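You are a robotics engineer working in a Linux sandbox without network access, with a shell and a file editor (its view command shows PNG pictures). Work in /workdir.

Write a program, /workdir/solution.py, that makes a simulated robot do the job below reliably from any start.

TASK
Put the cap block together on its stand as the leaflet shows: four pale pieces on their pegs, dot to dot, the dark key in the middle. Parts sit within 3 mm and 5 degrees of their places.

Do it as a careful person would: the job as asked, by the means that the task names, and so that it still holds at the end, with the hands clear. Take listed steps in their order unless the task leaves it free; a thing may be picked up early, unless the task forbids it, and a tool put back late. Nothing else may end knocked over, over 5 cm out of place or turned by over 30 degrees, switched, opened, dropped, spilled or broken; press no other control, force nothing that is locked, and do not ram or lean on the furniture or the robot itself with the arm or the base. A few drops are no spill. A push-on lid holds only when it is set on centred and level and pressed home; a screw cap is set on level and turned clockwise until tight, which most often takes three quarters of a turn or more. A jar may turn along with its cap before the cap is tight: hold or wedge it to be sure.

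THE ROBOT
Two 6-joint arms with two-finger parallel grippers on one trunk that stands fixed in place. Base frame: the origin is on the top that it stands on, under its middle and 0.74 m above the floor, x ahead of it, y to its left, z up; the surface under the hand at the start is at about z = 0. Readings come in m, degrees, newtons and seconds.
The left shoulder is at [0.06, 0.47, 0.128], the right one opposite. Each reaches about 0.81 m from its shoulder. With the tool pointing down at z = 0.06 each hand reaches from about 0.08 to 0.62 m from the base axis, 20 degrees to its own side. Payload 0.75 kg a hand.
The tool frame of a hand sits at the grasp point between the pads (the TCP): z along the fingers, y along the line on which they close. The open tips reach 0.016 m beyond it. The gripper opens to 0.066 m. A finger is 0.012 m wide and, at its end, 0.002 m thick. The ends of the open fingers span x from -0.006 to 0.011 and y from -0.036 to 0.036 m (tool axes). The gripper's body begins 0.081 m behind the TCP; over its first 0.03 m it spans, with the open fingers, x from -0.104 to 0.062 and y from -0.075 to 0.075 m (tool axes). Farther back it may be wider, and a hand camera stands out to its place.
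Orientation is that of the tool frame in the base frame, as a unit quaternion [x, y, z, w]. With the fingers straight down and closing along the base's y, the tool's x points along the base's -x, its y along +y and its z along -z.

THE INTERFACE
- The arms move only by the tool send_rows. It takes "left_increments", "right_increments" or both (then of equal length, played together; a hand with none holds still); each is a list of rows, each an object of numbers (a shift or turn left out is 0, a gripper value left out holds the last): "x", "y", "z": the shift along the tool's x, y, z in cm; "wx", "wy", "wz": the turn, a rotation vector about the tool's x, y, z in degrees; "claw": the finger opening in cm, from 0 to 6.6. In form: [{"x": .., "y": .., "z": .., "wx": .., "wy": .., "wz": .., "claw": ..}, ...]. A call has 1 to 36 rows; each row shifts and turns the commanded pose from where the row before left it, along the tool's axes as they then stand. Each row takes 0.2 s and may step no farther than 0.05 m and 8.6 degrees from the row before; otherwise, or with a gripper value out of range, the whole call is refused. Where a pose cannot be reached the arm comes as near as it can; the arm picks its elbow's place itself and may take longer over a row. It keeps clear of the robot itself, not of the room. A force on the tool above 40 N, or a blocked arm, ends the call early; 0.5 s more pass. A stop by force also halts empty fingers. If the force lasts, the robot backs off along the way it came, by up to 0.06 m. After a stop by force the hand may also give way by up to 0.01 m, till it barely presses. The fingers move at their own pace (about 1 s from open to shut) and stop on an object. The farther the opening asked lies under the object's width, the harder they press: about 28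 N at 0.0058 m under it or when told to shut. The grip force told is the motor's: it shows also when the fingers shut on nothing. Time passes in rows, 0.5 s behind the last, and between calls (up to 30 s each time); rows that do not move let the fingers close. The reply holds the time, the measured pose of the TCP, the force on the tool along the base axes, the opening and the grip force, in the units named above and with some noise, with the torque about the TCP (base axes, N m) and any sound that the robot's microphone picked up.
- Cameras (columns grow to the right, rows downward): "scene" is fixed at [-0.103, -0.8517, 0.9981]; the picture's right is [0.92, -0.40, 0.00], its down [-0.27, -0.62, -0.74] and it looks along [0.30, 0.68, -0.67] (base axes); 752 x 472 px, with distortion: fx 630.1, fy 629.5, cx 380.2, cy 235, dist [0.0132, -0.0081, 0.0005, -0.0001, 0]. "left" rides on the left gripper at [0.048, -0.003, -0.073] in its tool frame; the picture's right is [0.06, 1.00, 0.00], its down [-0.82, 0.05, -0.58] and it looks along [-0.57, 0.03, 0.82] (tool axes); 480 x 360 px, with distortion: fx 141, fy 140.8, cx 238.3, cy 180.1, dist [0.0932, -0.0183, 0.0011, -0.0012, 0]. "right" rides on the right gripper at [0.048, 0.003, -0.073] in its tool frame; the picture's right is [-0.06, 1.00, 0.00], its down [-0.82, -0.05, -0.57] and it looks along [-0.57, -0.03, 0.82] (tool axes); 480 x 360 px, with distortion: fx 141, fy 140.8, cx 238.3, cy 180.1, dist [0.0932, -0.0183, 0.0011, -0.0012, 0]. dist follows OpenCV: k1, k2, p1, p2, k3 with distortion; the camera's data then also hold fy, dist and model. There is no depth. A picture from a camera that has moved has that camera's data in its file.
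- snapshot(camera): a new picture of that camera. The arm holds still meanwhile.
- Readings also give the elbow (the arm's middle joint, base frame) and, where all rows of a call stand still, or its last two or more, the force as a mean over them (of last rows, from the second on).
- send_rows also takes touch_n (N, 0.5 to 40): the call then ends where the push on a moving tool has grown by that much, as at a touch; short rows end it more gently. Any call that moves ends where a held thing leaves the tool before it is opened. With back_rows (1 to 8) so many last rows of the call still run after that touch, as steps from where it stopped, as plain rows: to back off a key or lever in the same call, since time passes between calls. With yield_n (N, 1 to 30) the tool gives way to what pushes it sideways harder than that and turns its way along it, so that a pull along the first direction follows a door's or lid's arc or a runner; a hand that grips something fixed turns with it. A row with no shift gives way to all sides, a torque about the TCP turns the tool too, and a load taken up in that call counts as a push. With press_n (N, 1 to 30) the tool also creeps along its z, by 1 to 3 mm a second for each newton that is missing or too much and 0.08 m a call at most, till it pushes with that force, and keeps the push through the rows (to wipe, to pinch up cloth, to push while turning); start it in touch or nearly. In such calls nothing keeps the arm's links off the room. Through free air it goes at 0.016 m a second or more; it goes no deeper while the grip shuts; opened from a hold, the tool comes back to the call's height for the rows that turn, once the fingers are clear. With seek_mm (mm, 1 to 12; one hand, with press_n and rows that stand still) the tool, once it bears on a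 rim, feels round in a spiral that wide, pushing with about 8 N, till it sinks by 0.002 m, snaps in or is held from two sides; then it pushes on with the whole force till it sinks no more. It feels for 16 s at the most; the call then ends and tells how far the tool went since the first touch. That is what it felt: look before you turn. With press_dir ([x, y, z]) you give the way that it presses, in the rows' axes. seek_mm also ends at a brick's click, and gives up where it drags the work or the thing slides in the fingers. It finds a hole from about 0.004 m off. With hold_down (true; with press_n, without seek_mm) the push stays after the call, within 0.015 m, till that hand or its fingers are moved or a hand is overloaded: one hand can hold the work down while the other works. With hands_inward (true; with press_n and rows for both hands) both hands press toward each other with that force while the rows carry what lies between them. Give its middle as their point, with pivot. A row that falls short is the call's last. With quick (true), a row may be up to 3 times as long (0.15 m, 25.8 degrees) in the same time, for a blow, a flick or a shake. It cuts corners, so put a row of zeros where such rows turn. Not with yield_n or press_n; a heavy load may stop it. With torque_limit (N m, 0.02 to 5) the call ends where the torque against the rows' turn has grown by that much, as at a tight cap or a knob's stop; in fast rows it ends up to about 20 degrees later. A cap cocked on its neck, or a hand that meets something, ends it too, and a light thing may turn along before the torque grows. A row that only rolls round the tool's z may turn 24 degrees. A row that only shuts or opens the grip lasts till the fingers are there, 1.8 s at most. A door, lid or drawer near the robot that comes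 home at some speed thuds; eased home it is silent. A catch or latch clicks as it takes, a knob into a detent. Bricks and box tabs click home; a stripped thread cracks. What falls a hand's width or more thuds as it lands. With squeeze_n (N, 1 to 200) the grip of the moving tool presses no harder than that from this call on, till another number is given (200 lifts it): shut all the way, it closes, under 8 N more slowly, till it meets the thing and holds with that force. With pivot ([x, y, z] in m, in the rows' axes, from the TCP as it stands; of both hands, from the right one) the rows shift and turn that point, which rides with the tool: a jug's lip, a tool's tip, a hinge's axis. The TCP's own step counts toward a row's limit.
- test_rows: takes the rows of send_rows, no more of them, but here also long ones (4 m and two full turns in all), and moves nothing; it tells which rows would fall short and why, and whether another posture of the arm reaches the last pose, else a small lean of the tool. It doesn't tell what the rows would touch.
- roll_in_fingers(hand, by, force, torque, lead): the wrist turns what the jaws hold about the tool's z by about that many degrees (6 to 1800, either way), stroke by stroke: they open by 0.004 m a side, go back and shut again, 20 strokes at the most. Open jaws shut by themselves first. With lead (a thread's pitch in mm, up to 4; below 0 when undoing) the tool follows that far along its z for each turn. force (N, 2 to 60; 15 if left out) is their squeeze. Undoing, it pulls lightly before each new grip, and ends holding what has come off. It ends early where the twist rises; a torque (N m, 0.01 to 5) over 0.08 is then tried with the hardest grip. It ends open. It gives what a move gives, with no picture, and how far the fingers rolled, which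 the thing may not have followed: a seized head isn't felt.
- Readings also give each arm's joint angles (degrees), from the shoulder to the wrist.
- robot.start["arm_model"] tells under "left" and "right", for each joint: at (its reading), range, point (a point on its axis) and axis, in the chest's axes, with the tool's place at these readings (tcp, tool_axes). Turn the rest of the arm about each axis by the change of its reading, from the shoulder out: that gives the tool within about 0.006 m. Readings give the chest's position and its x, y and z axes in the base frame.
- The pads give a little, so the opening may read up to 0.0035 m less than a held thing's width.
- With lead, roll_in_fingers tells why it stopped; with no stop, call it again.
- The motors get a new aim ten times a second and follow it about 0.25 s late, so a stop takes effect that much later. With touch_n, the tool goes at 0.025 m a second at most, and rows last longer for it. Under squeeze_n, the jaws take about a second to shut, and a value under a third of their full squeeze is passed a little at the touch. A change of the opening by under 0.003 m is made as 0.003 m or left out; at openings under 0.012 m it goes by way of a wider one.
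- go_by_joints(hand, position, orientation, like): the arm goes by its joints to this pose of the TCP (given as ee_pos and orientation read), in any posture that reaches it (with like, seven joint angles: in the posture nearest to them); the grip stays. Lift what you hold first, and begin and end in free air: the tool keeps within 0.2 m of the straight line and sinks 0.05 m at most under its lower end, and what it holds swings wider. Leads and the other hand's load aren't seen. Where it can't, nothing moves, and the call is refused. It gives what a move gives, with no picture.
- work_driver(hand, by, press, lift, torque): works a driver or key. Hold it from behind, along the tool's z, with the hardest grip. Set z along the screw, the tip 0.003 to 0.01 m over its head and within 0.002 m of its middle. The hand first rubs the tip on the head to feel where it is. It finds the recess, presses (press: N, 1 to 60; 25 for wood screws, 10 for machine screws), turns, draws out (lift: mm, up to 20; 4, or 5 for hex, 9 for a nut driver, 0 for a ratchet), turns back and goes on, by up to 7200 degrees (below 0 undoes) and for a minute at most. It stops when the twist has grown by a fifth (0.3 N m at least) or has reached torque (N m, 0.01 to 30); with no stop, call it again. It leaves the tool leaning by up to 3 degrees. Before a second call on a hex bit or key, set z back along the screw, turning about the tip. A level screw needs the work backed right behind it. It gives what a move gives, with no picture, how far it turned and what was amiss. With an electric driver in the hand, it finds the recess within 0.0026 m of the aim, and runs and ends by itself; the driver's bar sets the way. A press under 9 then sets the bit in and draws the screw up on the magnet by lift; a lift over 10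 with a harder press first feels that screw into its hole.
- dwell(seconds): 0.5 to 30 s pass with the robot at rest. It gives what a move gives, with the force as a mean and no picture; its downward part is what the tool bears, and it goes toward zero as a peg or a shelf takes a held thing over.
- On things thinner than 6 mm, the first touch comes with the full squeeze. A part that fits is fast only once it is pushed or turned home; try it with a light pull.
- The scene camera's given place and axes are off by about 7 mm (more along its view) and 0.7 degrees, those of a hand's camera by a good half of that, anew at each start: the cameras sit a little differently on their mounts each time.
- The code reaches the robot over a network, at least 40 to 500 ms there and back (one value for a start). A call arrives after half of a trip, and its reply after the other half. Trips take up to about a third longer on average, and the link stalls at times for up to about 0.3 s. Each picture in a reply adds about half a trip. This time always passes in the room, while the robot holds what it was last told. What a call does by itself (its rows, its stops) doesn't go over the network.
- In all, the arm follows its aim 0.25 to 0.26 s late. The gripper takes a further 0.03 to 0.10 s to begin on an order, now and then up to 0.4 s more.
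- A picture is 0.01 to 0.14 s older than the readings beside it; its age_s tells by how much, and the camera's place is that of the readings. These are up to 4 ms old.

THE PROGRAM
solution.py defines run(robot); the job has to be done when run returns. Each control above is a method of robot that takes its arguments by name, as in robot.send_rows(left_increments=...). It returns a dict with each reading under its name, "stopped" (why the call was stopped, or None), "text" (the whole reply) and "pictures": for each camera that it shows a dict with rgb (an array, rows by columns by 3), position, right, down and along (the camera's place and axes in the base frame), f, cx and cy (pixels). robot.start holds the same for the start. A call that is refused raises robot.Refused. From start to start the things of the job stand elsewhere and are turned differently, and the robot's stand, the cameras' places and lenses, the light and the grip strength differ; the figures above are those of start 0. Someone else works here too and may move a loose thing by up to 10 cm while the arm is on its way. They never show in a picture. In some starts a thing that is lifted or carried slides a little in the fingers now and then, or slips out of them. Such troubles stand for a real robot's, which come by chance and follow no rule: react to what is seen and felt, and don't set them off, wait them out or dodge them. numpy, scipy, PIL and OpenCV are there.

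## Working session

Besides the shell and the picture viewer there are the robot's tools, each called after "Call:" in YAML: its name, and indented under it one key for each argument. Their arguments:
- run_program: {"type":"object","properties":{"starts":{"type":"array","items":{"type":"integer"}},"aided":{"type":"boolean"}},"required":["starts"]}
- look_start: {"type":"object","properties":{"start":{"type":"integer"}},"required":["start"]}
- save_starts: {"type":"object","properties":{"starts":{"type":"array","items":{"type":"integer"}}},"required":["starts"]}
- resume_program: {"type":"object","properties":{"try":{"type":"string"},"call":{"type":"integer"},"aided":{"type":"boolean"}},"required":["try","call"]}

Start 0 reads:
time_s: 0.0
left_ee_pos: [0.3944, 0.3457, 0.2378]
left_orientation: [0.001, 1.0, 0.003, -0.007]
left_wrist_force: [-0.3, 0.2, 0.1]
left_moment: [0.02, -0.01, 0.01]
left_grip_width: 0.066
left_grasp_force: 0.1
left_joint angles: [20.4, 0.0, 0.0, 88.2, 0.0, 92.7, 20.3]
left_elbow: [0.1159, 0.449, 0.4279]
right_ee_pos: [0.289, -0.011, 0.2359]
right_orientation: [-0.002, 1.0, -0.007, -0.003]
right_wrist_force: [-0.1, -0.6, 0.5]
right_moment: [0.03, -0.01, -0.02]
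right_grip_width: 0.066
right_grasp_force: 0.1
right_joint angles: [63.5, 40.7, 0.0, 25.9, 0.0, 114.3, 63.3]
right_elbow: [0.1679, -0.2549, 0.3171]
chest position: [-0.0001, 0.0002, 0.128]
chest axes: [[1.0, -0.0002, 0.0], [0.0002, 1.0, 0.0], [0.0, 0.0, 1.0]]
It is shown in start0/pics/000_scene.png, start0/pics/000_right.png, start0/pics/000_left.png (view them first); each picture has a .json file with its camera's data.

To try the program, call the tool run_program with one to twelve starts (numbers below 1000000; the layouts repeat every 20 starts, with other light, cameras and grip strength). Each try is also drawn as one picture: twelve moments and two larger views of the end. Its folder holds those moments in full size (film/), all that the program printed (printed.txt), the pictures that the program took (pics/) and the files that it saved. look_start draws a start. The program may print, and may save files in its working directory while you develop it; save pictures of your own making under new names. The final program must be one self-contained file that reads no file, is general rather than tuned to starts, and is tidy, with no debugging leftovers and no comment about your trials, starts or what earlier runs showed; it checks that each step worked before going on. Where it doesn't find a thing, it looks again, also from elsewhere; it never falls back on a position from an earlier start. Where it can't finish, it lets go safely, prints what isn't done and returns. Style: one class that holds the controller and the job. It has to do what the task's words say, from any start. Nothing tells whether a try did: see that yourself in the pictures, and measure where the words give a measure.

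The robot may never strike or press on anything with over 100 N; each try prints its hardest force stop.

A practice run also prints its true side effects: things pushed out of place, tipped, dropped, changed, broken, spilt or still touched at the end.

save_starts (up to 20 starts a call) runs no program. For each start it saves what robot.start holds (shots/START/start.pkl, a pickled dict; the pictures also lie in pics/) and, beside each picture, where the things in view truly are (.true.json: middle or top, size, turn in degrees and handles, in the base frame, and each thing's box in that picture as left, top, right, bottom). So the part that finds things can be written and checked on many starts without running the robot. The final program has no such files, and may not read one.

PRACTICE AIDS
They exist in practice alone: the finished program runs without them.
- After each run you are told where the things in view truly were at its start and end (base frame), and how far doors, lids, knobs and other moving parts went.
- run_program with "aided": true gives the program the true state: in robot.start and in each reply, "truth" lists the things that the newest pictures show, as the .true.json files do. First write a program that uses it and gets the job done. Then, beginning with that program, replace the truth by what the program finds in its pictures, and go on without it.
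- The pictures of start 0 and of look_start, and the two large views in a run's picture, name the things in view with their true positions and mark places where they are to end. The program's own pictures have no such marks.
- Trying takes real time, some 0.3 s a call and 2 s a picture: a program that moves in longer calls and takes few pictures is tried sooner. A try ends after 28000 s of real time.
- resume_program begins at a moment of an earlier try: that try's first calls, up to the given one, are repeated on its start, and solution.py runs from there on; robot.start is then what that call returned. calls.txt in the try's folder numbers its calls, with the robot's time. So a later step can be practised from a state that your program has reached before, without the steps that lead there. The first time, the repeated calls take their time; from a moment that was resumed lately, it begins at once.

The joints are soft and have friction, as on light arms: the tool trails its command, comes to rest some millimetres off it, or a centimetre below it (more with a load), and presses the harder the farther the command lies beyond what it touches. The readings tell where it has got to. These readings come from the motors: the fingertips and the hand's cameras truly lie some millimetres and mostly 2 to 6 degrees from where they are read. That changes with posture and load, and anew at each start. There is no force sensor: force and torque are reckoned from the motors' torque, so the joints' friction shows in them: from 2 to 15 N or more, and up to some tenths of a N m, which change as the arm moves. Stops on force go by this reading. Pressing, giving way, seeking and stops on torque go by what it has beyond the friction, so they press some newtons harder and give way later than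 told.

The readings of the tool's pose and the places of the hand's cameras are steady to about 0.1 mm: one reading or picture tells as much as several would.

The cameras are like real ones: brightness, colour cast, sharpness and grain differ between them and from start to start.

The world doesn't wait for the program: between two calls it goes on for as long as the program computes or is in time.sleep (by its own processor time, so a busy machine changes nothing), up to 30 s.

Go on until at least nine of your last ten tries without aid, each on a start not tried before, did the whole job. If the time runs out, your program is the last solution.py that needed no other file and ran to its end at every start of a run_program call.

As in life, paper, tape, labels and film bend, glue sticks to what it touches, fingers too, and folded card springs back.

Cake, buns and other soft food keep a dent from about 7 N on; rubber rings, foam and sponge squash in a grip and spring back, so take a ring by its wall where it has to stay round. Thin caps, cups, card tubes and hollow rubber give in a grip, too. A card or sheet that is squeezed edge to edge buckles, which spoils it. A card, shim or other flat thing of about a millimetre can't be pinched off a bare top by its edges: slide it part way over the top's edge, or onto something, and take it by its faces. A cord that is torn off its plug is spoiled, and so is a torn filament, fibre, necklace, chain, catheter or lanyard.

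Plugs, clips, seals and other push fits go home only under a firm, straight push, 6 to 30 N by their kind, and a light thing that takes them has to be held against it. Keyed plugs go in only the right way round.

```bash
cd /workdir; ls -laR . | head -50; cat start0/pics/*.json; nproc; free -g; python3 -c "import cv2, scipy, numpy; print(cv2.__version__, scipy.__version__, numpy.__version__)"; pip list 2>/dev/null
```

```text
.:
total 16
drwxr-xr-x  4 agent agent 4096 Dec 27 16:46 .
drwxr-xr-x 22 root  root  4096 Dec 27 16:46 ..
drwxr-xr-x  2 agent agent 4096 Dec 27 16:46 pics
drwxr-xr-x  3 agent agent 4096 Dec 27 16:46 start0

./pics:
total 8
drwxr-xr-x 2 agent agent 4096 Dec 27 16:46 .
drwxr-xr-x 4 agent agent 4096 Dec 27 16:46 ..

./start0:
total 12
drwxr-xr-x 3 agent agent 4096 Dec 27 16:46 .
drwxr-xr-x 4 agent agent 4096 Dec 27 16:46 ..
drwxr-xr-x 2 agent agent 4096 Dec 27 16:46 pics

./start0/pics:
total 884
drwxr-xr-x 2 agent agent   4096 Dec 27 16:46 .
drwxr-xr-x 3 agent agent   4096 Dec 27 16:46 ..
-rw-r--r-- 1 agent agent    276 Jan  1  1970 000_left.json
-rw-r--r-- 1 agent agent 204380 Jan  1  1970 000_left.png
-rw-r--r-- 1 agent agent    278 Jan  1  1970 000_right.json
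-rw-r--r-- 1 agent agent 256217 Jan  1  1970 000_right.png
-rw-r--r-- 1 agent agent    277 Jan  1  1970 000_scene.json
-rw-r--r-- 1 agent agent 420763 Jan  1  1970 000_scene.png
{"position": [0.3475, 0.3426, 0.3113], "right": [-0.0595, 0.9982, 0.006], "down": [0.8242, 0.0457, 0.5644], "along": [0.5632, 0.0386, -0.8255], "f": 141.0, "cx": 238.3, "cy": 180.1, "fy": 140.8, "dist": [0.0932, -0.0183, 0.0011, -0.0012, 0], "model": "radial", "age_s": 0.092}{"position": [0.2416, -0.0076, 0.3091], "right": [0.0555, 0.9984, -0.0146], "down": [0.821, -0.0372, 0.5697], "along": [0.5682, -0.0436, -0.8217], "f": 141.0, "cx": 238.3, "cy": 180.1, "fy": 140.8, "dist": [0.0932, -0.0183, 0.0011, -0.0012, 0], "model": "radial", "age_s": 0.08}{"position": [-0.103, -0.8517, 0.9981], "right": [0.9164, -0.4003, 0.0], "down": [-0.2694, -0.6167, -0.7397], "along": [0.2961, 0.6778, -0.673], "f": 630.1, "cx": 380.2, "cy": 235.0, "fy": 629.5, "dist": [0.0132, -0.0081, 0.0005, -0.0001, 0], "model": "radial", "age_s": 0.068}2
               total        used        free      shared  buff/cache   available
Mem:               3           0           3           0           0           3
Swap:              0           0           0
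4.12.0 1.16.1 2.3.5
```

View /workdir/start0/pics/000_scene.png

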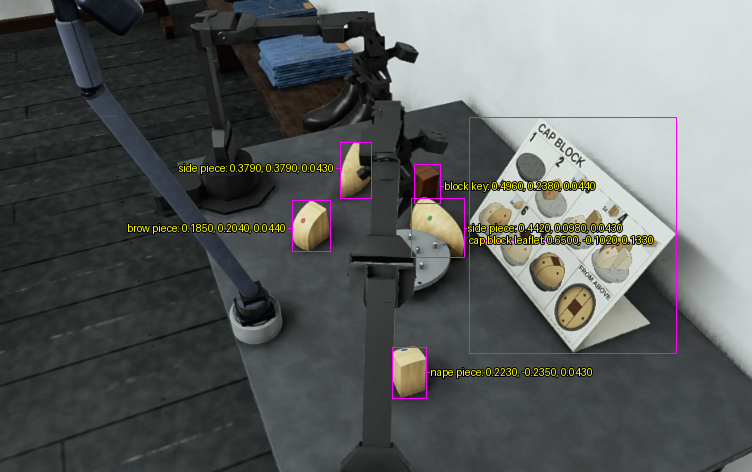

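View /workdir/start0/pics/000_right.png

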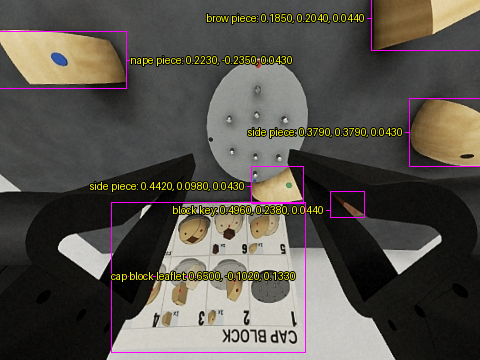

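View /workdir/start0/pics/000_left.png

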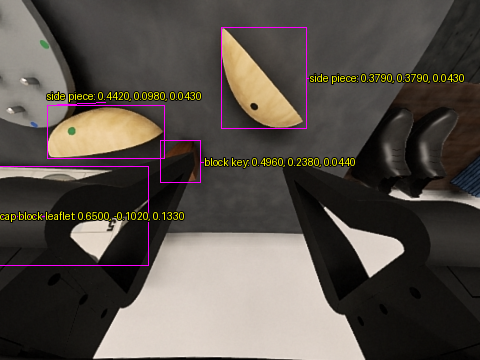

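Call:
save_starts:
  starts: [0,1,2,3,4,5,6,7,8,9,10,11,12,13,14,15,16,17,18,19]

```text
shots/0: start.pkl, pics/000_scene.true.json, pics/000_right.true.json, pics/000_left.true.json
shots/1: start.pkl, pics/000_scene.true.json, pics/000_right.true.json, pics/000_left.true.json
shots/2: start.pkl, pics/000_scene.true.json, pics/000_right.true.json, pics/000_left.true.json
shots/3: start.pkl, pics/000_scene.true.json, pics/000_right.true.json, pics/000_left.true.json
shots/4: start.pkl, pics/000_scene.true.json, pics/000_right.true.json, pics/000_left.true.json
shots/5: start.pkl, pics/000_scene.true.json, pics/000_right.true.json, pics/000_left.true.json
shots/6: start.pkl, pics/000_scene.true.json, pics/000_right.true.json, pics/000_left.true.json
shots/7: start.pkl, pics/000_scene.true.json, pics/000_right.true.json, pics/000_left.true.json
shots/8: start.pkl, pics/000_scene.true.json, pics/000_right.true.json, pics/000_left.true.json
shots/9: start.pkl, pics/000_scene.true.json, pics/000_right.true.json, pics/000_left.true.json
shots/10: start.pkl, pics/000_scene.true.json, pics/000_right.true.json, pics/000_left.true.json
shots/11: start.pkl, pics/000_scene.true.json, pics/000_right.true.json, pics/000_left.true.json
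shots/12: start.pkl, pics/000_scene.true.json, pics/000_right.true.json, pics/000_left.true.json
shots/13: start.pkl, pics/000_scene.true.json, pics/000_right.true.json, pics/000_left.true.json
shots/14: start.pkl, pics/000_scene.true.json, pics/000_right.true.json, pics/000_left.true.json
shots/15: start.pkl, pics/000_scene.true.json, pics/000_right.true.json, pics/000_left.true.json
shots/16: start.pkl, pics/000_scene.true.json, pics/000_right.true.json, pics/000_left.true.json
shots/17: start.pkl, pics/000_scene.true.json, pics/000_right.true.json, pics/000_left.true.json
shots/18: start.pkl, pics/000_scene.true.json, pics/000_right.true.json, pics/000_left.true.json
shots/19: start.pkl, pics/000_scene.true.json, pics/000_right.true.json, pics/000_left.true.json
```

```bash
cd /workdir; ls -la shots/0 shots/0/pics; cat shots/0/pics/000_scene.true.json; echo; python3 -c "
import pickle
s=pickle.load(open('shots/0/start.pkl','rb'))
for k,v in s.items():
    if k=='pictures':
        for c,p in v.items(): print(c,{a:(b if a!='rgb' else b.shape) for a,b in p.items()})
    else: print(k,':',v)
"
```

```text
shots/0:
total 2072
drwxr-xr-x  3 agent agent    4096 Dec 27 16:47 .
drwxr-xr-x 22 agent agent    4096 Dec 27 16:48 ..
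drwxr-xr-x  2 agent agent    4096 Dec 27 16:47 pics
-rw-r--r--  1 agent agent 2106647 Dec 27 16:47 start.pkl

shots/0/pics:
total 916
drwxr-xr-x 2 agent agent   4096 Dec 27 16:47 .
drwxr-xr-x 3 agent agent   4096 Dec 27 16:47 ..
-rw-r--r-- 1 agent agent    276 Jan  1  1970 000_left.json
-rw-r--r-- 1 agent agent 207225 Jan  1  1970 000_left.png
-rw-r--r-- 1 agent agent    990 Jan  1  1970 000_left.true.json
-rw-r--r-- 1 agent agent    278 Jan  1  1970 000_right.json
-rw-r--r-- 1 agent agent 259882 Jan  1  1970 000_right.png
-rw-r--r-- 1 agent agent   1044 Jan  1  1970 000_right.true.json
-rw-r--r-- 1 agent agent    277 Jan  1  1970 000_scene.json
-rw-r--r-- 1 agent agent 430172 Jan  1  1970 000_scene.png
-rw-r--r-- 1 agent agent   1050 Jan  1  1970 000_scene.true.json
{"time_s": 0.0, "things": [{"name": "brow piece", "centre": [0.185, 0.204, 0.044], "size": [0.049, 0.079, 0.087], "yaw": -63.0, "tilt": 0, "foot_top_z": [0.0, 0.087], "box": [292, 200, 330, 251]}, {"name": "nape piece", "centre": [0.223, -0.235, 0.043], "size": [0.049, 0.078, 0.086], "yaw": -3.0, "tilt": 0, "foot_top_z": [0.0, 0.086], "box": [392, 347, 426, 398]}, {"name": "side piece", "centre": [0.442, 0.098, 0.043], "size": [0.054, 0.183, 0.087], "yaw": 10.0, "tilt": 0, "foot_top_z": [0.0, 0.087], "box": [411, 198, 464, 257]}, {"name": "side piece", "centre": [0.379, 0.379, 0.043], "size": [0.054, 0.183, 0.087], "yaw": -37.0, "tilt": 0, "foot_top_z": [0.0, 0.087], "box": [340, 142, 371, 198]}, {"name": "block key", "centre": [0.496, 0.238, 0.044], "size": [0.049, 0.052, 0.088], "yaw": 10.0, "tilt": 0, "foot_top_z": [0.0, 0.088], "box": [414, 164, 440, 203]}, {"name": "cap block leaflet", "centre": [0.65, -0.102, 0.133], "size": [0.42, 0.193, 0.265], "yaw": -90.0, "tilt": 0, "foot_top_z": [0.0, 0.265], "box":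 [469, 117, 676, 353]}]}
stopped : None
text : time_s: 0.0
left_ee_pos: [0.3944, 0.3457, 0.2378]
left_orientation: [0.001, 1.0, 0.003, -0.007]
left_wrist_force: [-0.3, 0.2, 0.1]
left_moment: [0.02, -0.01, 0.01]
left_grip_width: 0.066
left_grasp_force: 0.1
left_joint angles: [20.4, 0.0, 0.0, 88.2, 0.0, 92.7, 20.3]
left_elbow: [0.1159, 0.449, 0.4279]
right_ee_pos: [0.289, -0.011, 0.2359]
right_orientation: [-0.002, 1.0, -0.007, -0.003]
right_wrist_force: [-0.1, -0.6, 0.5]
right_moment: [0.03, -0.01, -0.02]
right_grip_width: 0.066
right_grasp_force: 0.1
right_joint angles: [63.5, 40.7, 0.0, 25.9, 0.0, 114.3, 63.3]
right_elbow: [0.1679, -0.2549, 0.3171]
chest position: [-0.0001, 0.0002, 0.128]
chest axes: [[1.0, -0.0002, 0.0], [0.0002, 1.0, 0.0], [0.0, 0.0, 1.0]]
time_s : 0.0
left_ee_pos : [0.3944, 0.3457, 0.2378]
left_orientation : [0.001, 1.0, 0.003, -0.007]
left_wrist_force : [-0.3, 0.2, 0.1]
left_moment : [0.02, -0.01, 0.01]
left_grip_width : 0.066
left_grasp_force : 0.1
left_joint angles : [20.4, 0.0, 0.0, 88.2, 0.0, 92.7, 20.3]
left_elbow : [0.1159, 0.449, 0.4279]
right_ee_pos : [0.289, -0.011, 0.2359]
right_orientation : [-0.002, 1.0, -0.007, -0.003]
right_wrist_force : [-0.1, -0.6, 0.5]
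right_moment : [0.03, -0.01, -0.02]
right_grip_width : 0.066
right_grasp_force : 0.1
right_joint angles : [63.5, 40.7, 0.0, 25.9, 0.0, 114.3, 63.3]
right_elbow : [0.1679, -0.2549, 0.3171]
chest position : [-0.0001, 0.0002, 0.128]
chest axes : [[1.0, -0.0002, 0.0], [0.0002, 1.0, 0.0], [0.0, 0.0, 1.0]]
scene {'position': array([-0.103 , -0.8517,  0.9981]), 'right': array([ 0.9164, -0.4003,  0.    ]), 'down': array([-0.2694, -0.6167, -0.7397]), 'along': array([ 0.2961,  0.6778, -0.673 ]), 'f': 630.1, 'cx': 380.2, 'cy': 235.0, 'fy': 629.5, 'dist': array([ 0.0132, -0.0081,  0.0005, -0.0001,  0.    ]), 'model': 'radial', 'age_s': 0.068, 'rgb': (472, 752, 3)}
right {'position': array([ 0.2416, -0.0076,  0.3091]), 'right': array([ 0.0555,  0.9984, -0.0146]), 'down': array([ 0.821 , -0.0372,  0.5697]), 'along': array([ 0.5682, -0.0436, -0.8217]), 'f': 141.0, 'cx': 238.3, 'cy': 180.1, 'fy': 140.8, 'dist': array([ 0.0932, -0.0183,  0.0011, -0.0012,  0.    ]), 'model': 'radial', 'age_s': 0.08, 'rgb': (360, 480, 3)}
left {'position': array([0.3475, 0.3426, 0.3113]), 'right': array([-0.0595,  0.9982,  0.006 ]), 'down': array([0.8242, 0.0457, 0.5644]), 'along': array([ 0.5632,  0.0386, -0.8255]), 'f': 141.0, 'cx': 238.3, 'cy': 180.1, 'fy': 140.8, 'dist': array([ 0.0932, -0.0183,  0.0011, -0.0012,  0.    ]), 'model': 'radial', 'age_s': 0.092, 'rgb': (360, 480, 3)}
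arm_model : {'left': {'at': [20.39, 0.05, 0.0, 88.17, -0.01, 92.65, 20.29], 'range': [[-175.0, 175.0], [-104.0, 70.0], [0.0, 0.0], [2.0, 178.0], [-175.0, 175.0], [-105.0, 126.0], [-175.0, 175.0]], 'point': [[0.06, 0.47, -0.048], [0.06, 0.47, 0.0], [0.06, 0.47, 0.0], [0.1161, 0.4492, 0.3], [0.3034, 0.3795, 0.3062], [0.3971, 0.3447, 0.3093], [0.3957, 0.3453, 0.2046]], 'axis': [[0.0, 0.0, -1.0], [0.3483, 0.9374, 0.0], [0.0, 0.0, 0.0], [0.3483, 0.9374, 0.0], [-0.9369, 0.3482, -0.0311], [0.3483, 0.9374, 0.0001], [0.0142, -0.0054, 0.9999]], 'slides': [False, False, False, False, False, False, False], 'tcp': [0.3944, 0.3458, 0.1096], 'tool_axes': [[-0.9999, 0.0009, 0.0134], [0.001, 1.0, 0.0054], [-0.0134, 0.0054, -0.9999]]}, 'right': {'at': [63.47, 40.71, 0.0, 25.91, 0.05, 114.31, 63.25], 'range': [[-175.0, 175.0], [-104.0, 70.0], [0.0, 0.0], [2.0, 178.0], [-175.0, 175.0], [-105.0, 126.0], [-175.0, 175.0]], 'point': [[0.06, -0.47, -0.048], [0.06, -0.47, 0.0], [0.06, -0.47, 0.0], [0.1676, -0.2546, 0.1886], [0.2496, -0.0903, 0.268], [0.2905, -0.0082, 0.3077], [0.2897, -0.0097, 0.2029]], 'axis': [[0.0, 0.0, 1.0], [-0.8947, 0.4467, 0.0], [0.0, 0.0, 0.0], [-0.8947, 0.4467, 0.0], [0.41, 0.8212, 0.3968], [-0.8949, 0.4463, 0.0008], [-0.008, -0.0142, -0.9999]], 'slides': [False, False, False, False, False, False, False], 'tcp': [0.289, -0.011, 0.1079], 'tool_axes': [[-1.0, -0.0033, 0.0072], [-0.0034, 0.9999, -0.0141], [-0.0072, -0.0142, -0.9999]]}}
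```

```bash
cd /workdir; mkdir -p v; python3 -c "
from PIL import Image
for k in range(0,20,4):
    W=Image.new('RGB',(1504,944))
    for i in range(4):
        W.paste(Image.open(f'shots/{k+i}/pics/000_scene.png'),((i%2)*752,(i//2)*472))
    W.save(f'v/sc{k}.png')
im=Image.open('shots/0/pics/000_scene.png').crop((280,100,700,400)).resize((1680,1200),Image.LANCZOS); im.save('v/a.png')
"
python3 - <<'E'
import json,glob
for s in range(20):
    T={}
    for c in ['scene','left','right']:
        for t in json.load(open(f'/workdir/shots/{s}/pics/000_{c}.true.json'))['things']:
            T[(t['name'],tuple(t['centre']))]=t
    print(s)
    for t in T.values(): print('   ',t['name'],t['centre'],t['size'],t['yaw'],[k for k in t if k not in('name','centre','size','yaw','tilt','foot_top_z','box')])
E
```

```text
0
    brow piece [0.185, 0.204, 0.044] [0.049, 0.079, 0.087] -63.0 []
    nape piece [0.223, -0.235, 0.043] [0.049, 0.078, 0.086] -3.0 []
    side piece [0.442, 0.098, 0.043] [0.054, 0.183, 0.087] 10.0 []
    side piece [0.379, 0.379, 0.043] [0.054, 0.183, 0.087] -37.0 []
    block key [0.496, 0.238, 0.044] [0.049, 0.052, 0.088] 10.0 []
    cap block leaflet [0.65, -0.102, 0.133] [0.42, 0.193, 0.265] -90.0 []
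1
    brow piece [0.398, 0.182, 0.044] [0.049, 0.079, 0.087] -51.0 []
    nape piece [0.293, -0.318, 0.043] [0.049, 0.078, 0.086] -18.0 []
    side piece [0.426, -0.201, 0.043] [0.054, 0.183, 0.087] 163.0 []
    side piece [0.286, 0.403, 0.043] [0.054, 0.183, 0.087] -150.0 []
    block key [0.539, -0.002, 0.044] [0.049, 0.052, 0.088] 10.0 []
    cap block leaflet [0.692, 0.081, 0.133] [0.42, 0.193, 0.265] -91.0 []
2
    brow piece [0.065, 0.263, 0.044] [0.049, 0.079, 0.087] -44.0 []
    nape piece [0.032, -0.245, 0.043] [0.049, 0.078, 0.086] -40.0 []
    side piece [0.337, -0.229, 0.043] [0.054, 0.183, 0.087] -129.0 []
    side piece [0.249, 0.357, 0.043] [0.054, 0.183, 0.087] 84.0 []
    block key [0.253, 0.256, 0.044] [0.049, 0.052, 0.088] 32.0 []
    cap block leaflet [0.524, 0.09, 0.133] [0.42, 0.193, 0.265] -94.0 []
3
    brow piece [0.275, 0.205, 0.044] [0.049, 0.079, 0.087] -105.0 []
    nape piece [0.319, -0.18, 0.043] [0.049, 0.078, 0.086] -20.0 []
    side piece [0.458, -0.086, 0.043] [0.054, 0.183, 0.087] -7.0 []
    side piece [0.413, 0.277, 0.043] [0.054, 0.183, 0.087] 176.0 []
    block key [0.426, 0.114, 0.044] [0.049, 0.052, 0.088] -99.0 []
    cap block leaflet [0.672, 0.122, 0.133] [0.42, 0.193, 0.265] -93.0 []
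4
    brow piece [0.297, 0.176, 0.044] [0.049, 0.079, 0.087] -94.0 []
    nape piece [0.314, -0.259, 0.043] [0.049, 0.078, 0.086] -25.0 []
    side piece [0.202, -0.12, 0.043] [0.054, 0.183, 0.087] 69.0 []
    side piece [0.393, 0.345, 0.043] [0.054, 0.183, 0.087] 56.0 []
    block key [0.453, 0.228, 0.044] [0.049, 0.052, 0.088] -88.0 []
    cap block leaflet [0.515, -0.077, 0.133] [0.42, 0.193, 0.265] -94.0 []
5
    brow piece [0.228, 0.098, 0.044] [0.049, 0.079, 0.087] -102.0 []
    nape piece [0.29, -0.284, 0.043] [0.049, 0.078, 0.086] -14.0 []
    side piece [0.128, -0.163, 0.043] [0.054, 0.183, 0.087] -130.0 []
    side piece [0.431, -0.013, 0.043] [0.054, 0.183, 0.087] -154.0 []
    block key [0.367, 0.176, 0.044] [0.049, 0.052, 0.088] 16.0 []
    cap block leaflet [0.626, -0.205, 0.133] [0.42, 0.193, 0.265] -90.0 []
6
    brow piece [0.132, 0.116, 0.044] [0.049, 0.079, 0.087] -76.0 []
    nape piece [0.14, -0.192, 0.043] [0.049, 0.078, 0.086] -40.0 []
    side piece [0.313, -0.252, 0.043] [0.054, 0.183, 0.087] 32.0 []
    side piece [0.31, 0.003, 0.043] [0.054, 0.183, 0.087] -174.0 []
    block key [0.285, 0.168, 0.044] [0.049, 0.052, 0.088] -144.0 []
    cap block leaflet [0.522, 0.058, 0.133] [0.42, 0.193, 0.265] -96.0 []
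7
    brow piece [0.207, 0.168, 0.044] [0.049, 0.079, 0.087] -51.0 []
    nape piece [0.264, -0.293, 0.043] [0.049, 0.078, 0.086] -21.0 []
    side piece [0.298, -0.095, 0.043] [0.054, 0.183, 0.087] -59.0 []
    side piece [0.313, 0.333, 0.043] [0.054, 0.183, 0.087] -7.0 []
    block key [0.421, 0.175, 0.044] [0.049, 0.052, 0.088] 129.0 []
    cap block leaflet [0.579, -0.008, 0.133] [0.42, 0.193, 0.265] -88.0 []
8
    brow piece [0.319, 0.146, 0.044] [0.049, 0.079, 0.087] -34.0 []
    nape piece [0.376, -0.356, 0.043] [0.049, 0.078, 0.086] -49.0 []
    side piece [0.272, -0.235, 0.043] [0.054, 0.183, 0.087] 99.0 []
    side piece [0.271, 0.282, 0.043] [0.054, 0.183, 0.087] 120.0 []
    block key [0.4, 0.038, 0.044] [0.049, 0.052, 0.088] 164.0 []
    cap block leaflet [0.633, -0.068, 0.133] [0.42, 0.193, 0.265] -94.0 []
9
    brow piece [0.187, 0.07, 0.044] [0.049, 0.079, 0.087] -102.0 []
    nape piece [0.4, -0.366, 0.043] [0.049, 0.078, 0.086] 5.0 []
    side piece [0.326, -0.157, 0.043] [0.054, 0.183, 0.087] -104.0 []
    side piece [0.443, 0.29, 0.043] [0.054, 0.183, 0.087] -162.0 []
    block key [0.342, 0.107, 0.044] [0.049, 0.052, 0.088] -128.0 []
    cap block leaflet [0.685, 0.011, 0.133] [0.42, 0.193, 0.265] -93.0 []
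10
    brow piece [0.294, 0.256, 0.044] [0.049, 0.079, 0.087] -85.0 []
    nape piece [0.23, -0.296, 0.043] [0.049, 0.078, 0.086] 8.0 []
    side piece [0.238, -0.101, 0.043] [0.054, 0.183, 0.087] 89.0 []
    side piece [0.452, 0.313, 0.043] [0.054, 0.183, 0.087] -112.0 []
    block key [0.411, 0.082, 0.044] [0.049, 0.052, 0.088] 83.0 []
    cap block leaflet [0.627, -0.035, 0.133] [0.42, 0.193, 0.265] -88.0 []
11
    brow piece [0.197, 0.163, 0.044] [0.049, 0.079, 0.087] -33.0 []
    nape piece [0.198, -0.328, 0.043] [0.049, 0.078, 0.086] 5.0 []
    side piece [0.463, -0.006, 0.043] [0.054, 0.183, 0.087] -175.0 []
    side piece [0.418, 0.289, 0.043] [0.054, 0.183, 0.087] 173.0 []
    block key [0.144, -0.037, 0.044] [0.049, 0.052, 0.088] 135.0 []
    cap block leaflet [0.627, 0.071, 0.133] [0.42, 0.193, 0.265] -89.0 []
12
    brow piece [0.229, 0.214, 0.044] [0.049, 0.079, 0.087] -43.0 []
    nape piece [0.328, -0.289, 0.043] [0.049, 0.078, 0.086] -54.0 []
    side piece [0.274, -0.17, 0.043] [0.054, 0.183, 0.087] -82.0 []
    side piece [0.372, 0.13, 0.043] [0.054, 0.183, 0.087] 151.0 []
    block key [0.367, -0.074, 0.044] [0.049, 0.052, 0.088] -22.0 []
    cap block leaflet [0.559, -0.111, 0.133] [0.42, 0.193, 0.265] -88.0 []
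13
    brow piece [0.244, 0.213, 0.044] [0.049, 0.079, 0.087] -109.0 []
    nape piece [0.307, -0.224, 0.043] [0.049, 0.078, 0.086] -38.0 []
    side piece [0.294, -0.053, 0.043] [0.054, 0.183, 0.087] -74.0 []
    side piece [0.485, 0.33, 0.043] [0.054, 0.183, 0.087] 105.0 []
    block key [0.385, 0.219, 0.044] [0.049, 0.052, 0.088] 7.0 []
    cap block leaflet [0.63, -0.014, 0.133] [0.42, 0.193, 0.265] -100.0 []
14
    brow piece [0.239, 0.152, 0.044] [0.049, 0.079, 0.087] -103.0 []
    nape piece [0.191, -0.172, 0.043] [0.049, 0.078, 0.086] -43.0 []
    side piece [0.385, -0.096, 0.043] [0.054, 0.183, 0.087] 120.0 []
    side piece [0.34, 0.392, 0.043] [0.054, 0.183, 0.087] 171.0 []
    block key [0.415, 0.201, 0.044] [0.049, 0.052, 0.088] 104.0 []
    cap block leaflet [0.668, 0.113, 0.133] [0.42, 0.193, 0.265] -100.0 []
15
    brow piece [0.274, 0.037, 0.044] [0.049, 0.079, 0.087] -51.0 []
    nape piece [0.201, -0.363, 0.043] [0.049, 0.078, 0.086] -36.0 []
    side piece [0.264, -0.227, 0.043] [0.054, 0.183, 0.087] 106.0 []
    side piece [0.503, 0.314, 0.043] [0.054, 0.183, 0.087] -119.0 []
    block key [0.45, 0.094, 0.044] [0.049, 0.052, 0.088] -25.0 []
    cap block leaflet [0.671, -0.084, 0.133] [0.42, 0.193, 0.265] -95.0 []
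16
    brow piece [0.312, 0.13, 0.044] [0.049, 0.079, 0.087] -76.0 []
    nape piece [0.217, -0.328, 0.043] [0.049, 0.078, 0.086] -32.0 []
    side piece [0.336, -0.352, 0.043] [0.054, 0.183, 0.087] -174.0 []
    side piece [0.169, 0.307, 0.043] [0.054, 0.183, 0.087] 49.0 []
    block key [0.408, -0.05, 0.044] [0.049, 0.052, 0.088] -144.0 []
    cap block leaflet [0.575, -0.108, 0.133] [0.42, 0.193, 0.265] -95.0 []
17
    brow piece [0.165, 0.036, 0.044] [0.049, 0.079, 0.087] -80.0 []
    nape piece [0.186, -0.306, 0.043] [0.049, 0.078, 0.086] 22.0 []
    side piece [0.497, -0.313, 0.043] [0.054, 0.183, 0.087] 6.0 []
    side piece [0.357, 0.223, 0.043] [0.054, 0.183, 0.087] -106.0 []
    block key [0.417, 0.351, 0.044] [0.049, 0.052, 0.088] -136.0 []
    cap block leaflet [0.612, 0.025, 0.133] [0.42, 0.193, 0.265] -90.0 []
18
    brow piece [0.112, 0.155, 0.044] [0.049, 0.079, 0.087] -95.0 []
    nape piece [0.29, -0.322, 0.043] [0.049, 0.078, 0.086] -22.0 []
    side piece [0.285, -0.222, 0.043] [0.054, 0.183, 0.087] 82.0 []
    side piece [0.337, 0.29, 0.043] [0.054, 0.183, 0.087] -79.0 []
    block key [0.402, 0.071, 0.044] [0.049, 0.052, 0.088] 39.0 []
    cap block leaflet [0.569, -0.021, 0.133] [0.42, 0.193, 0.265] -93.0 []
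19
    brow piece [0.11, 0.222, 0.044] [0.049, 0.079, 0.087] -36.0 []
    nape piece [0.284, -0.29, 0.043] [0.049, 0.078, 0.086] -47.0 []
    side piece [0.248, -0.167, 0.043] [0.054, 0.183, 0.087] -89.0 []
    side piece [0.348, 0.394, 0.043] [0.054, 0.183, 0.087] -171.0 []
    block key [0.336, 0.109, 0.044] [0.049, 0.052, 0.088] -176.0 []
    cap block leaflet [0.565, 0.01, 0.133] [0.42, 0.193, 0.265] -90.0 []
```

View /workdir/v/a.png

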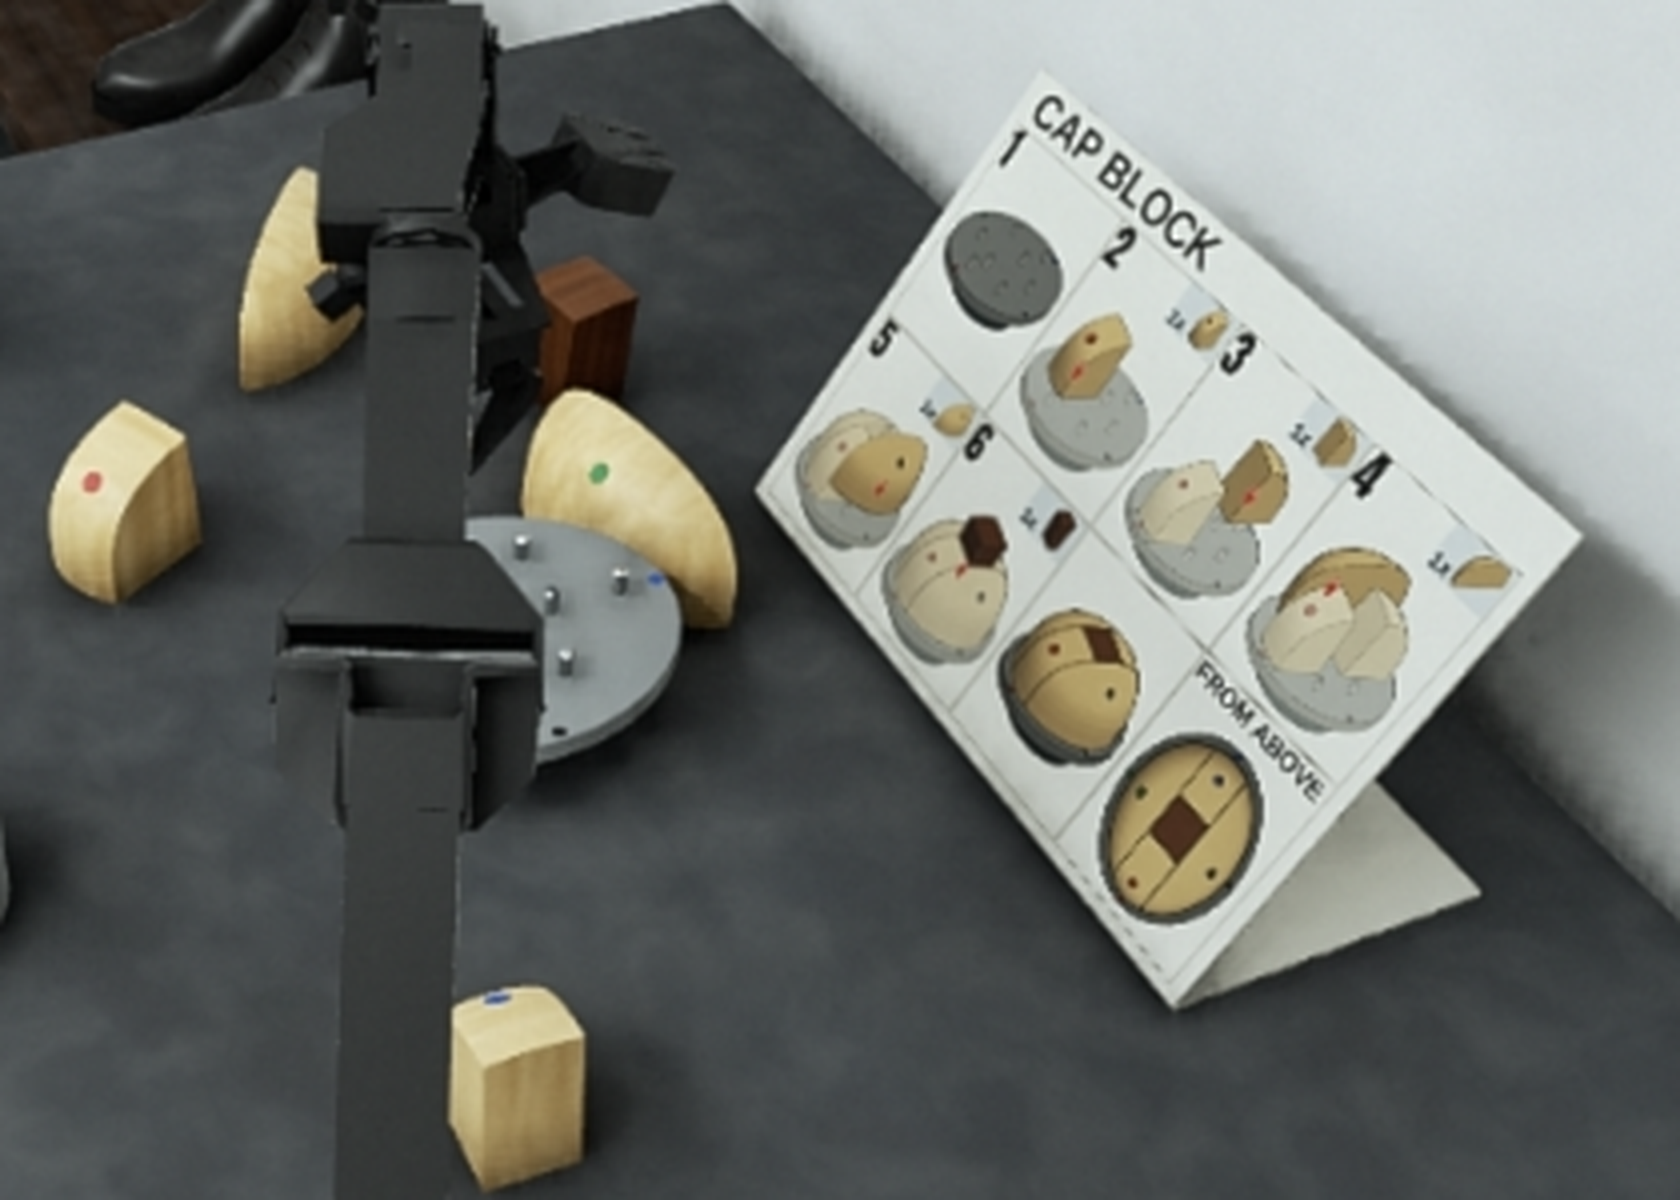

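View /workdir/v/sc0.png

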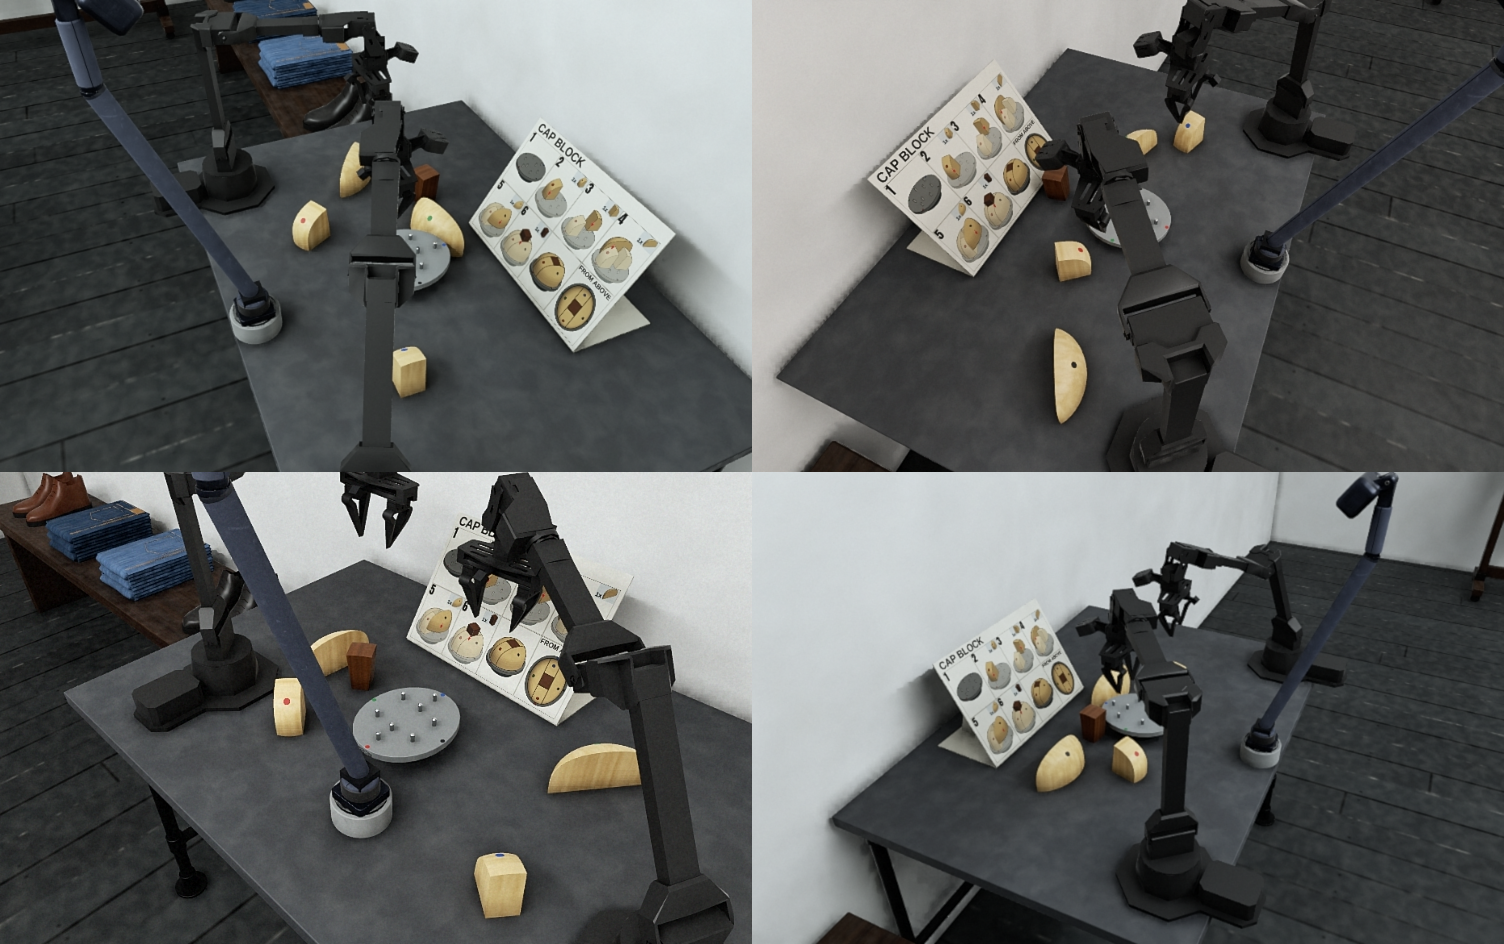

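View /workdir/v/sc4.png

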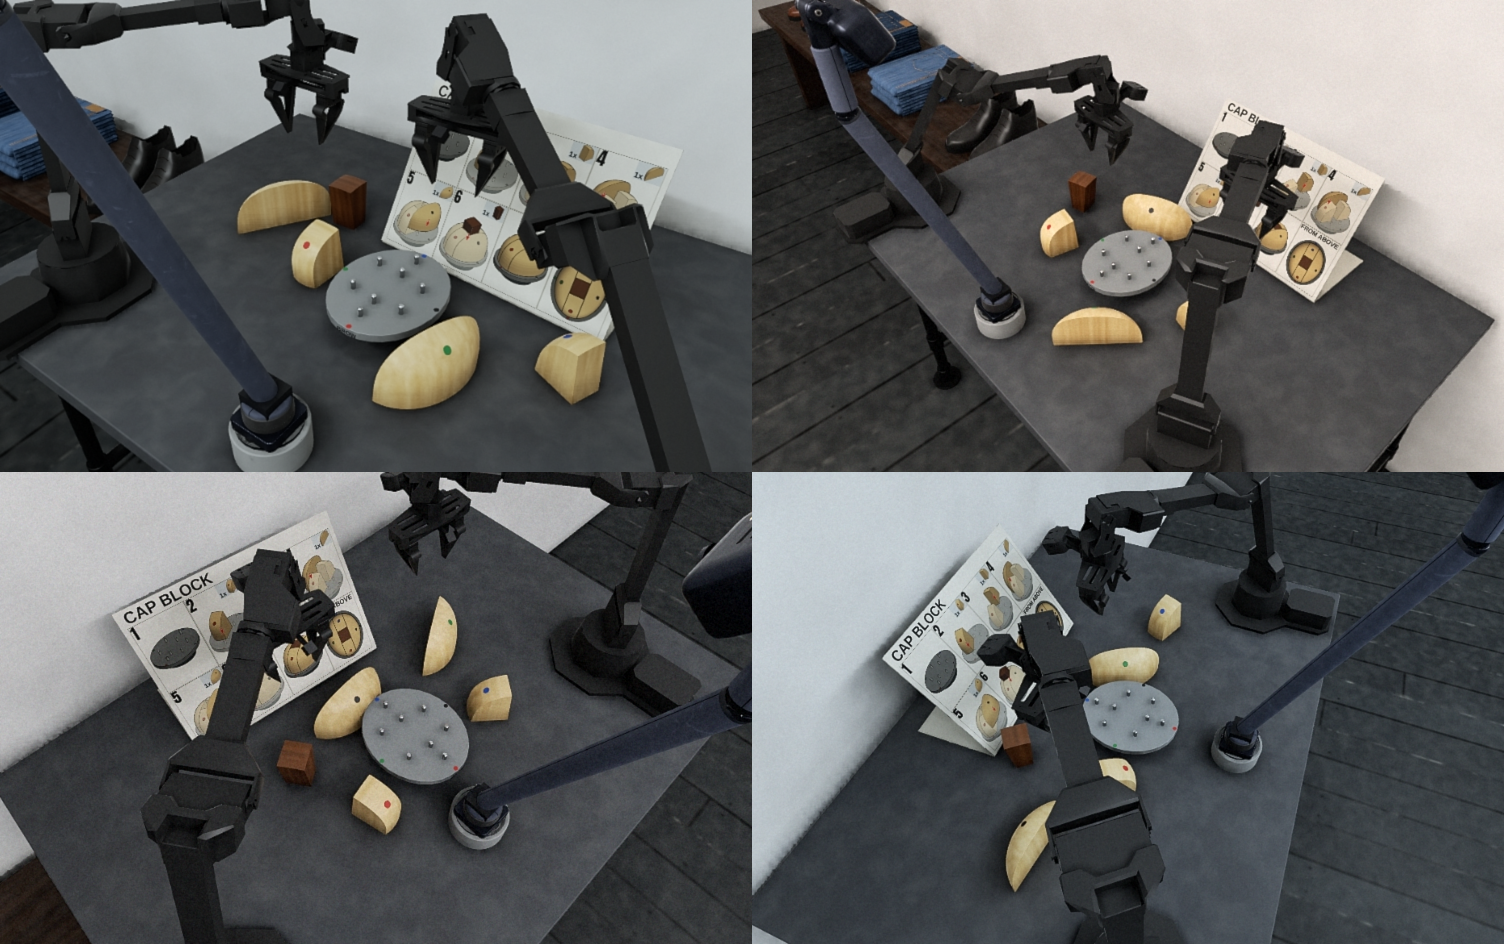

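View /workdir/v/sc8.png

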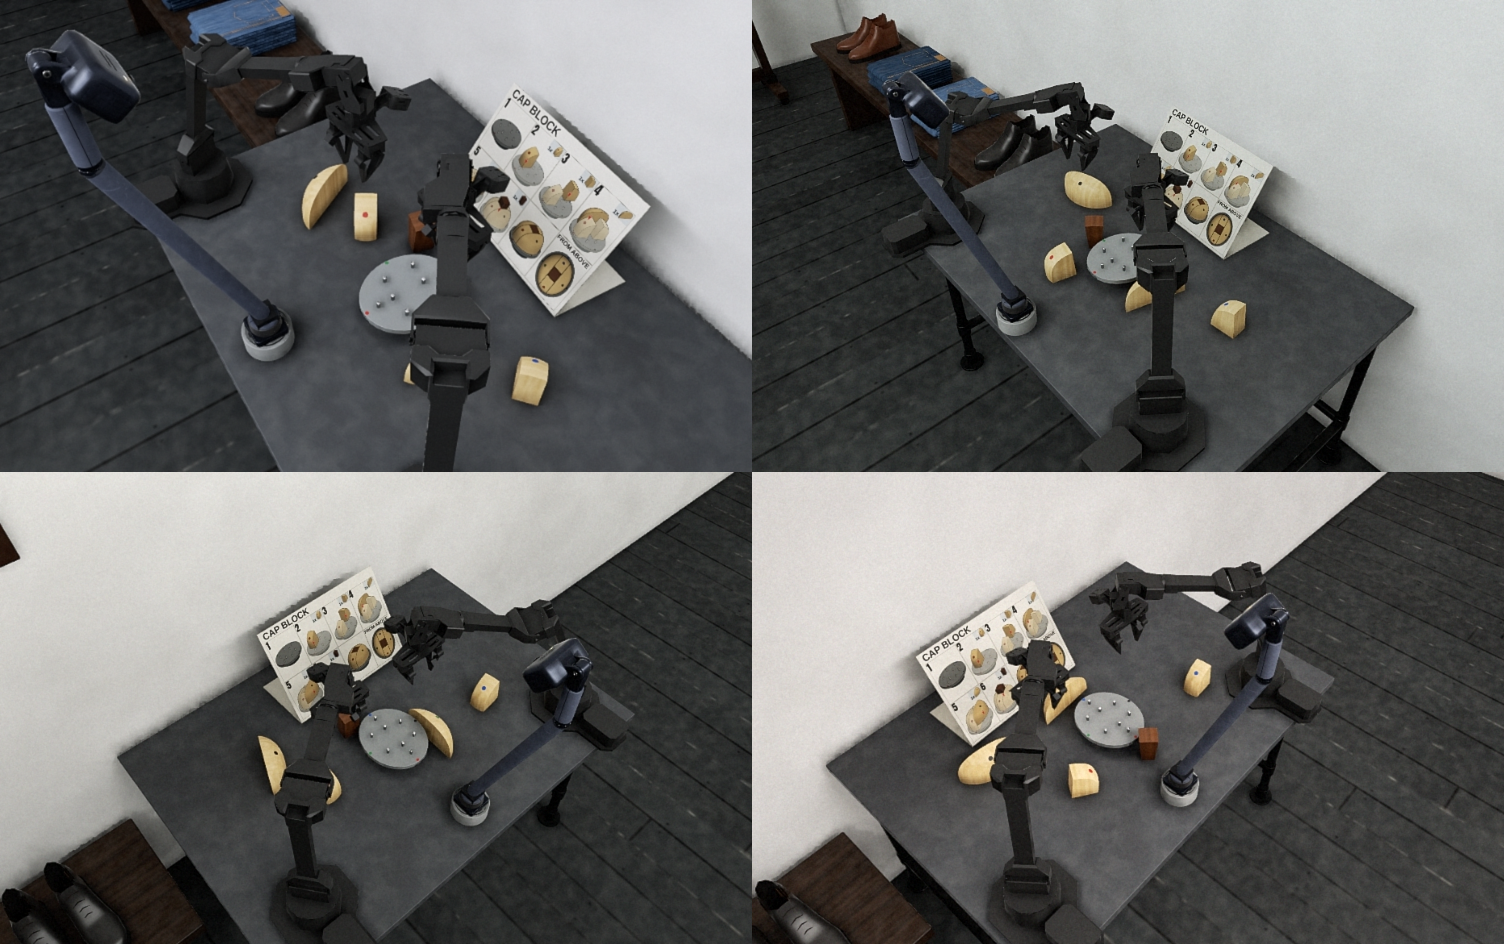

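Call:
look_start:
  start: 2

```text
time_s: 0.0
left_ee_pos: [0.2712, 0.228, 0.3337]
left_orientation: [0.001, 1.0, 0.004, -0.004]
left_wrist_force: [-0.3, -1.2, -0.1]
left_moment: [0.01, 0.0, 0.02]
left_grip_width: 0.0661
left_grasp_force: 0.0
left_joint angles: [48.9, -3.5, 0.0, 73.5, 0.0, 110.6, 48.7]
left_elbow: [0.087, 0.439, 0.4309]
right_ee_pos: [0.2875, -0.031, 0.2647]
right_orientation: [-0.001, 1.0, -0.007, -0.003]
right_wrist_force: [0.2, -0.3, -1.2]
right_moment: [0.01, 0.01, 0.01]
right_grip_width: 0.0661
right_grasp_force: 0.0
right_joint angles: [62.6, 37.2, 0.0, 26.4, 0.0, 117.3, 62.4]
right_elbow: [0.1652, -0.2669, 0.3309]
chest position: [-0.0001, 0.0001, 0.1281]
chest axes: [[1.0, -0.0002, 0.0], [0.0002, 1.0, 0.0], [0.0, 0.0, 1.0]]
pictures: runs/002_start2/pics/000_scene.png, runs/002_start2/pics/000_right.png, runs/002_start2/pics/000_left.png
```

```bash
cd /workdir; ls -R runs; python3 -c "
from PIL import Image
W=Image.new('RGB',(1920,1080))
for i,s in enumerate([2,4,5,6,7,8]):
    for j,c in enumerate(['left','right']):
        k=i*2+j
        W.paste(Image.open(f'shots/{s}/pics/000_{c}.png'),((k%4)*480,(k//4)*360))
W.save('v/a.png')
"
```

```text
runs:
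002_start2

runs/002_start2:
pics

runs/002_start2/pics:
000_left.json
000_left.png
000_right.json
000_right.png
000_scene.json
000_scene.png
```

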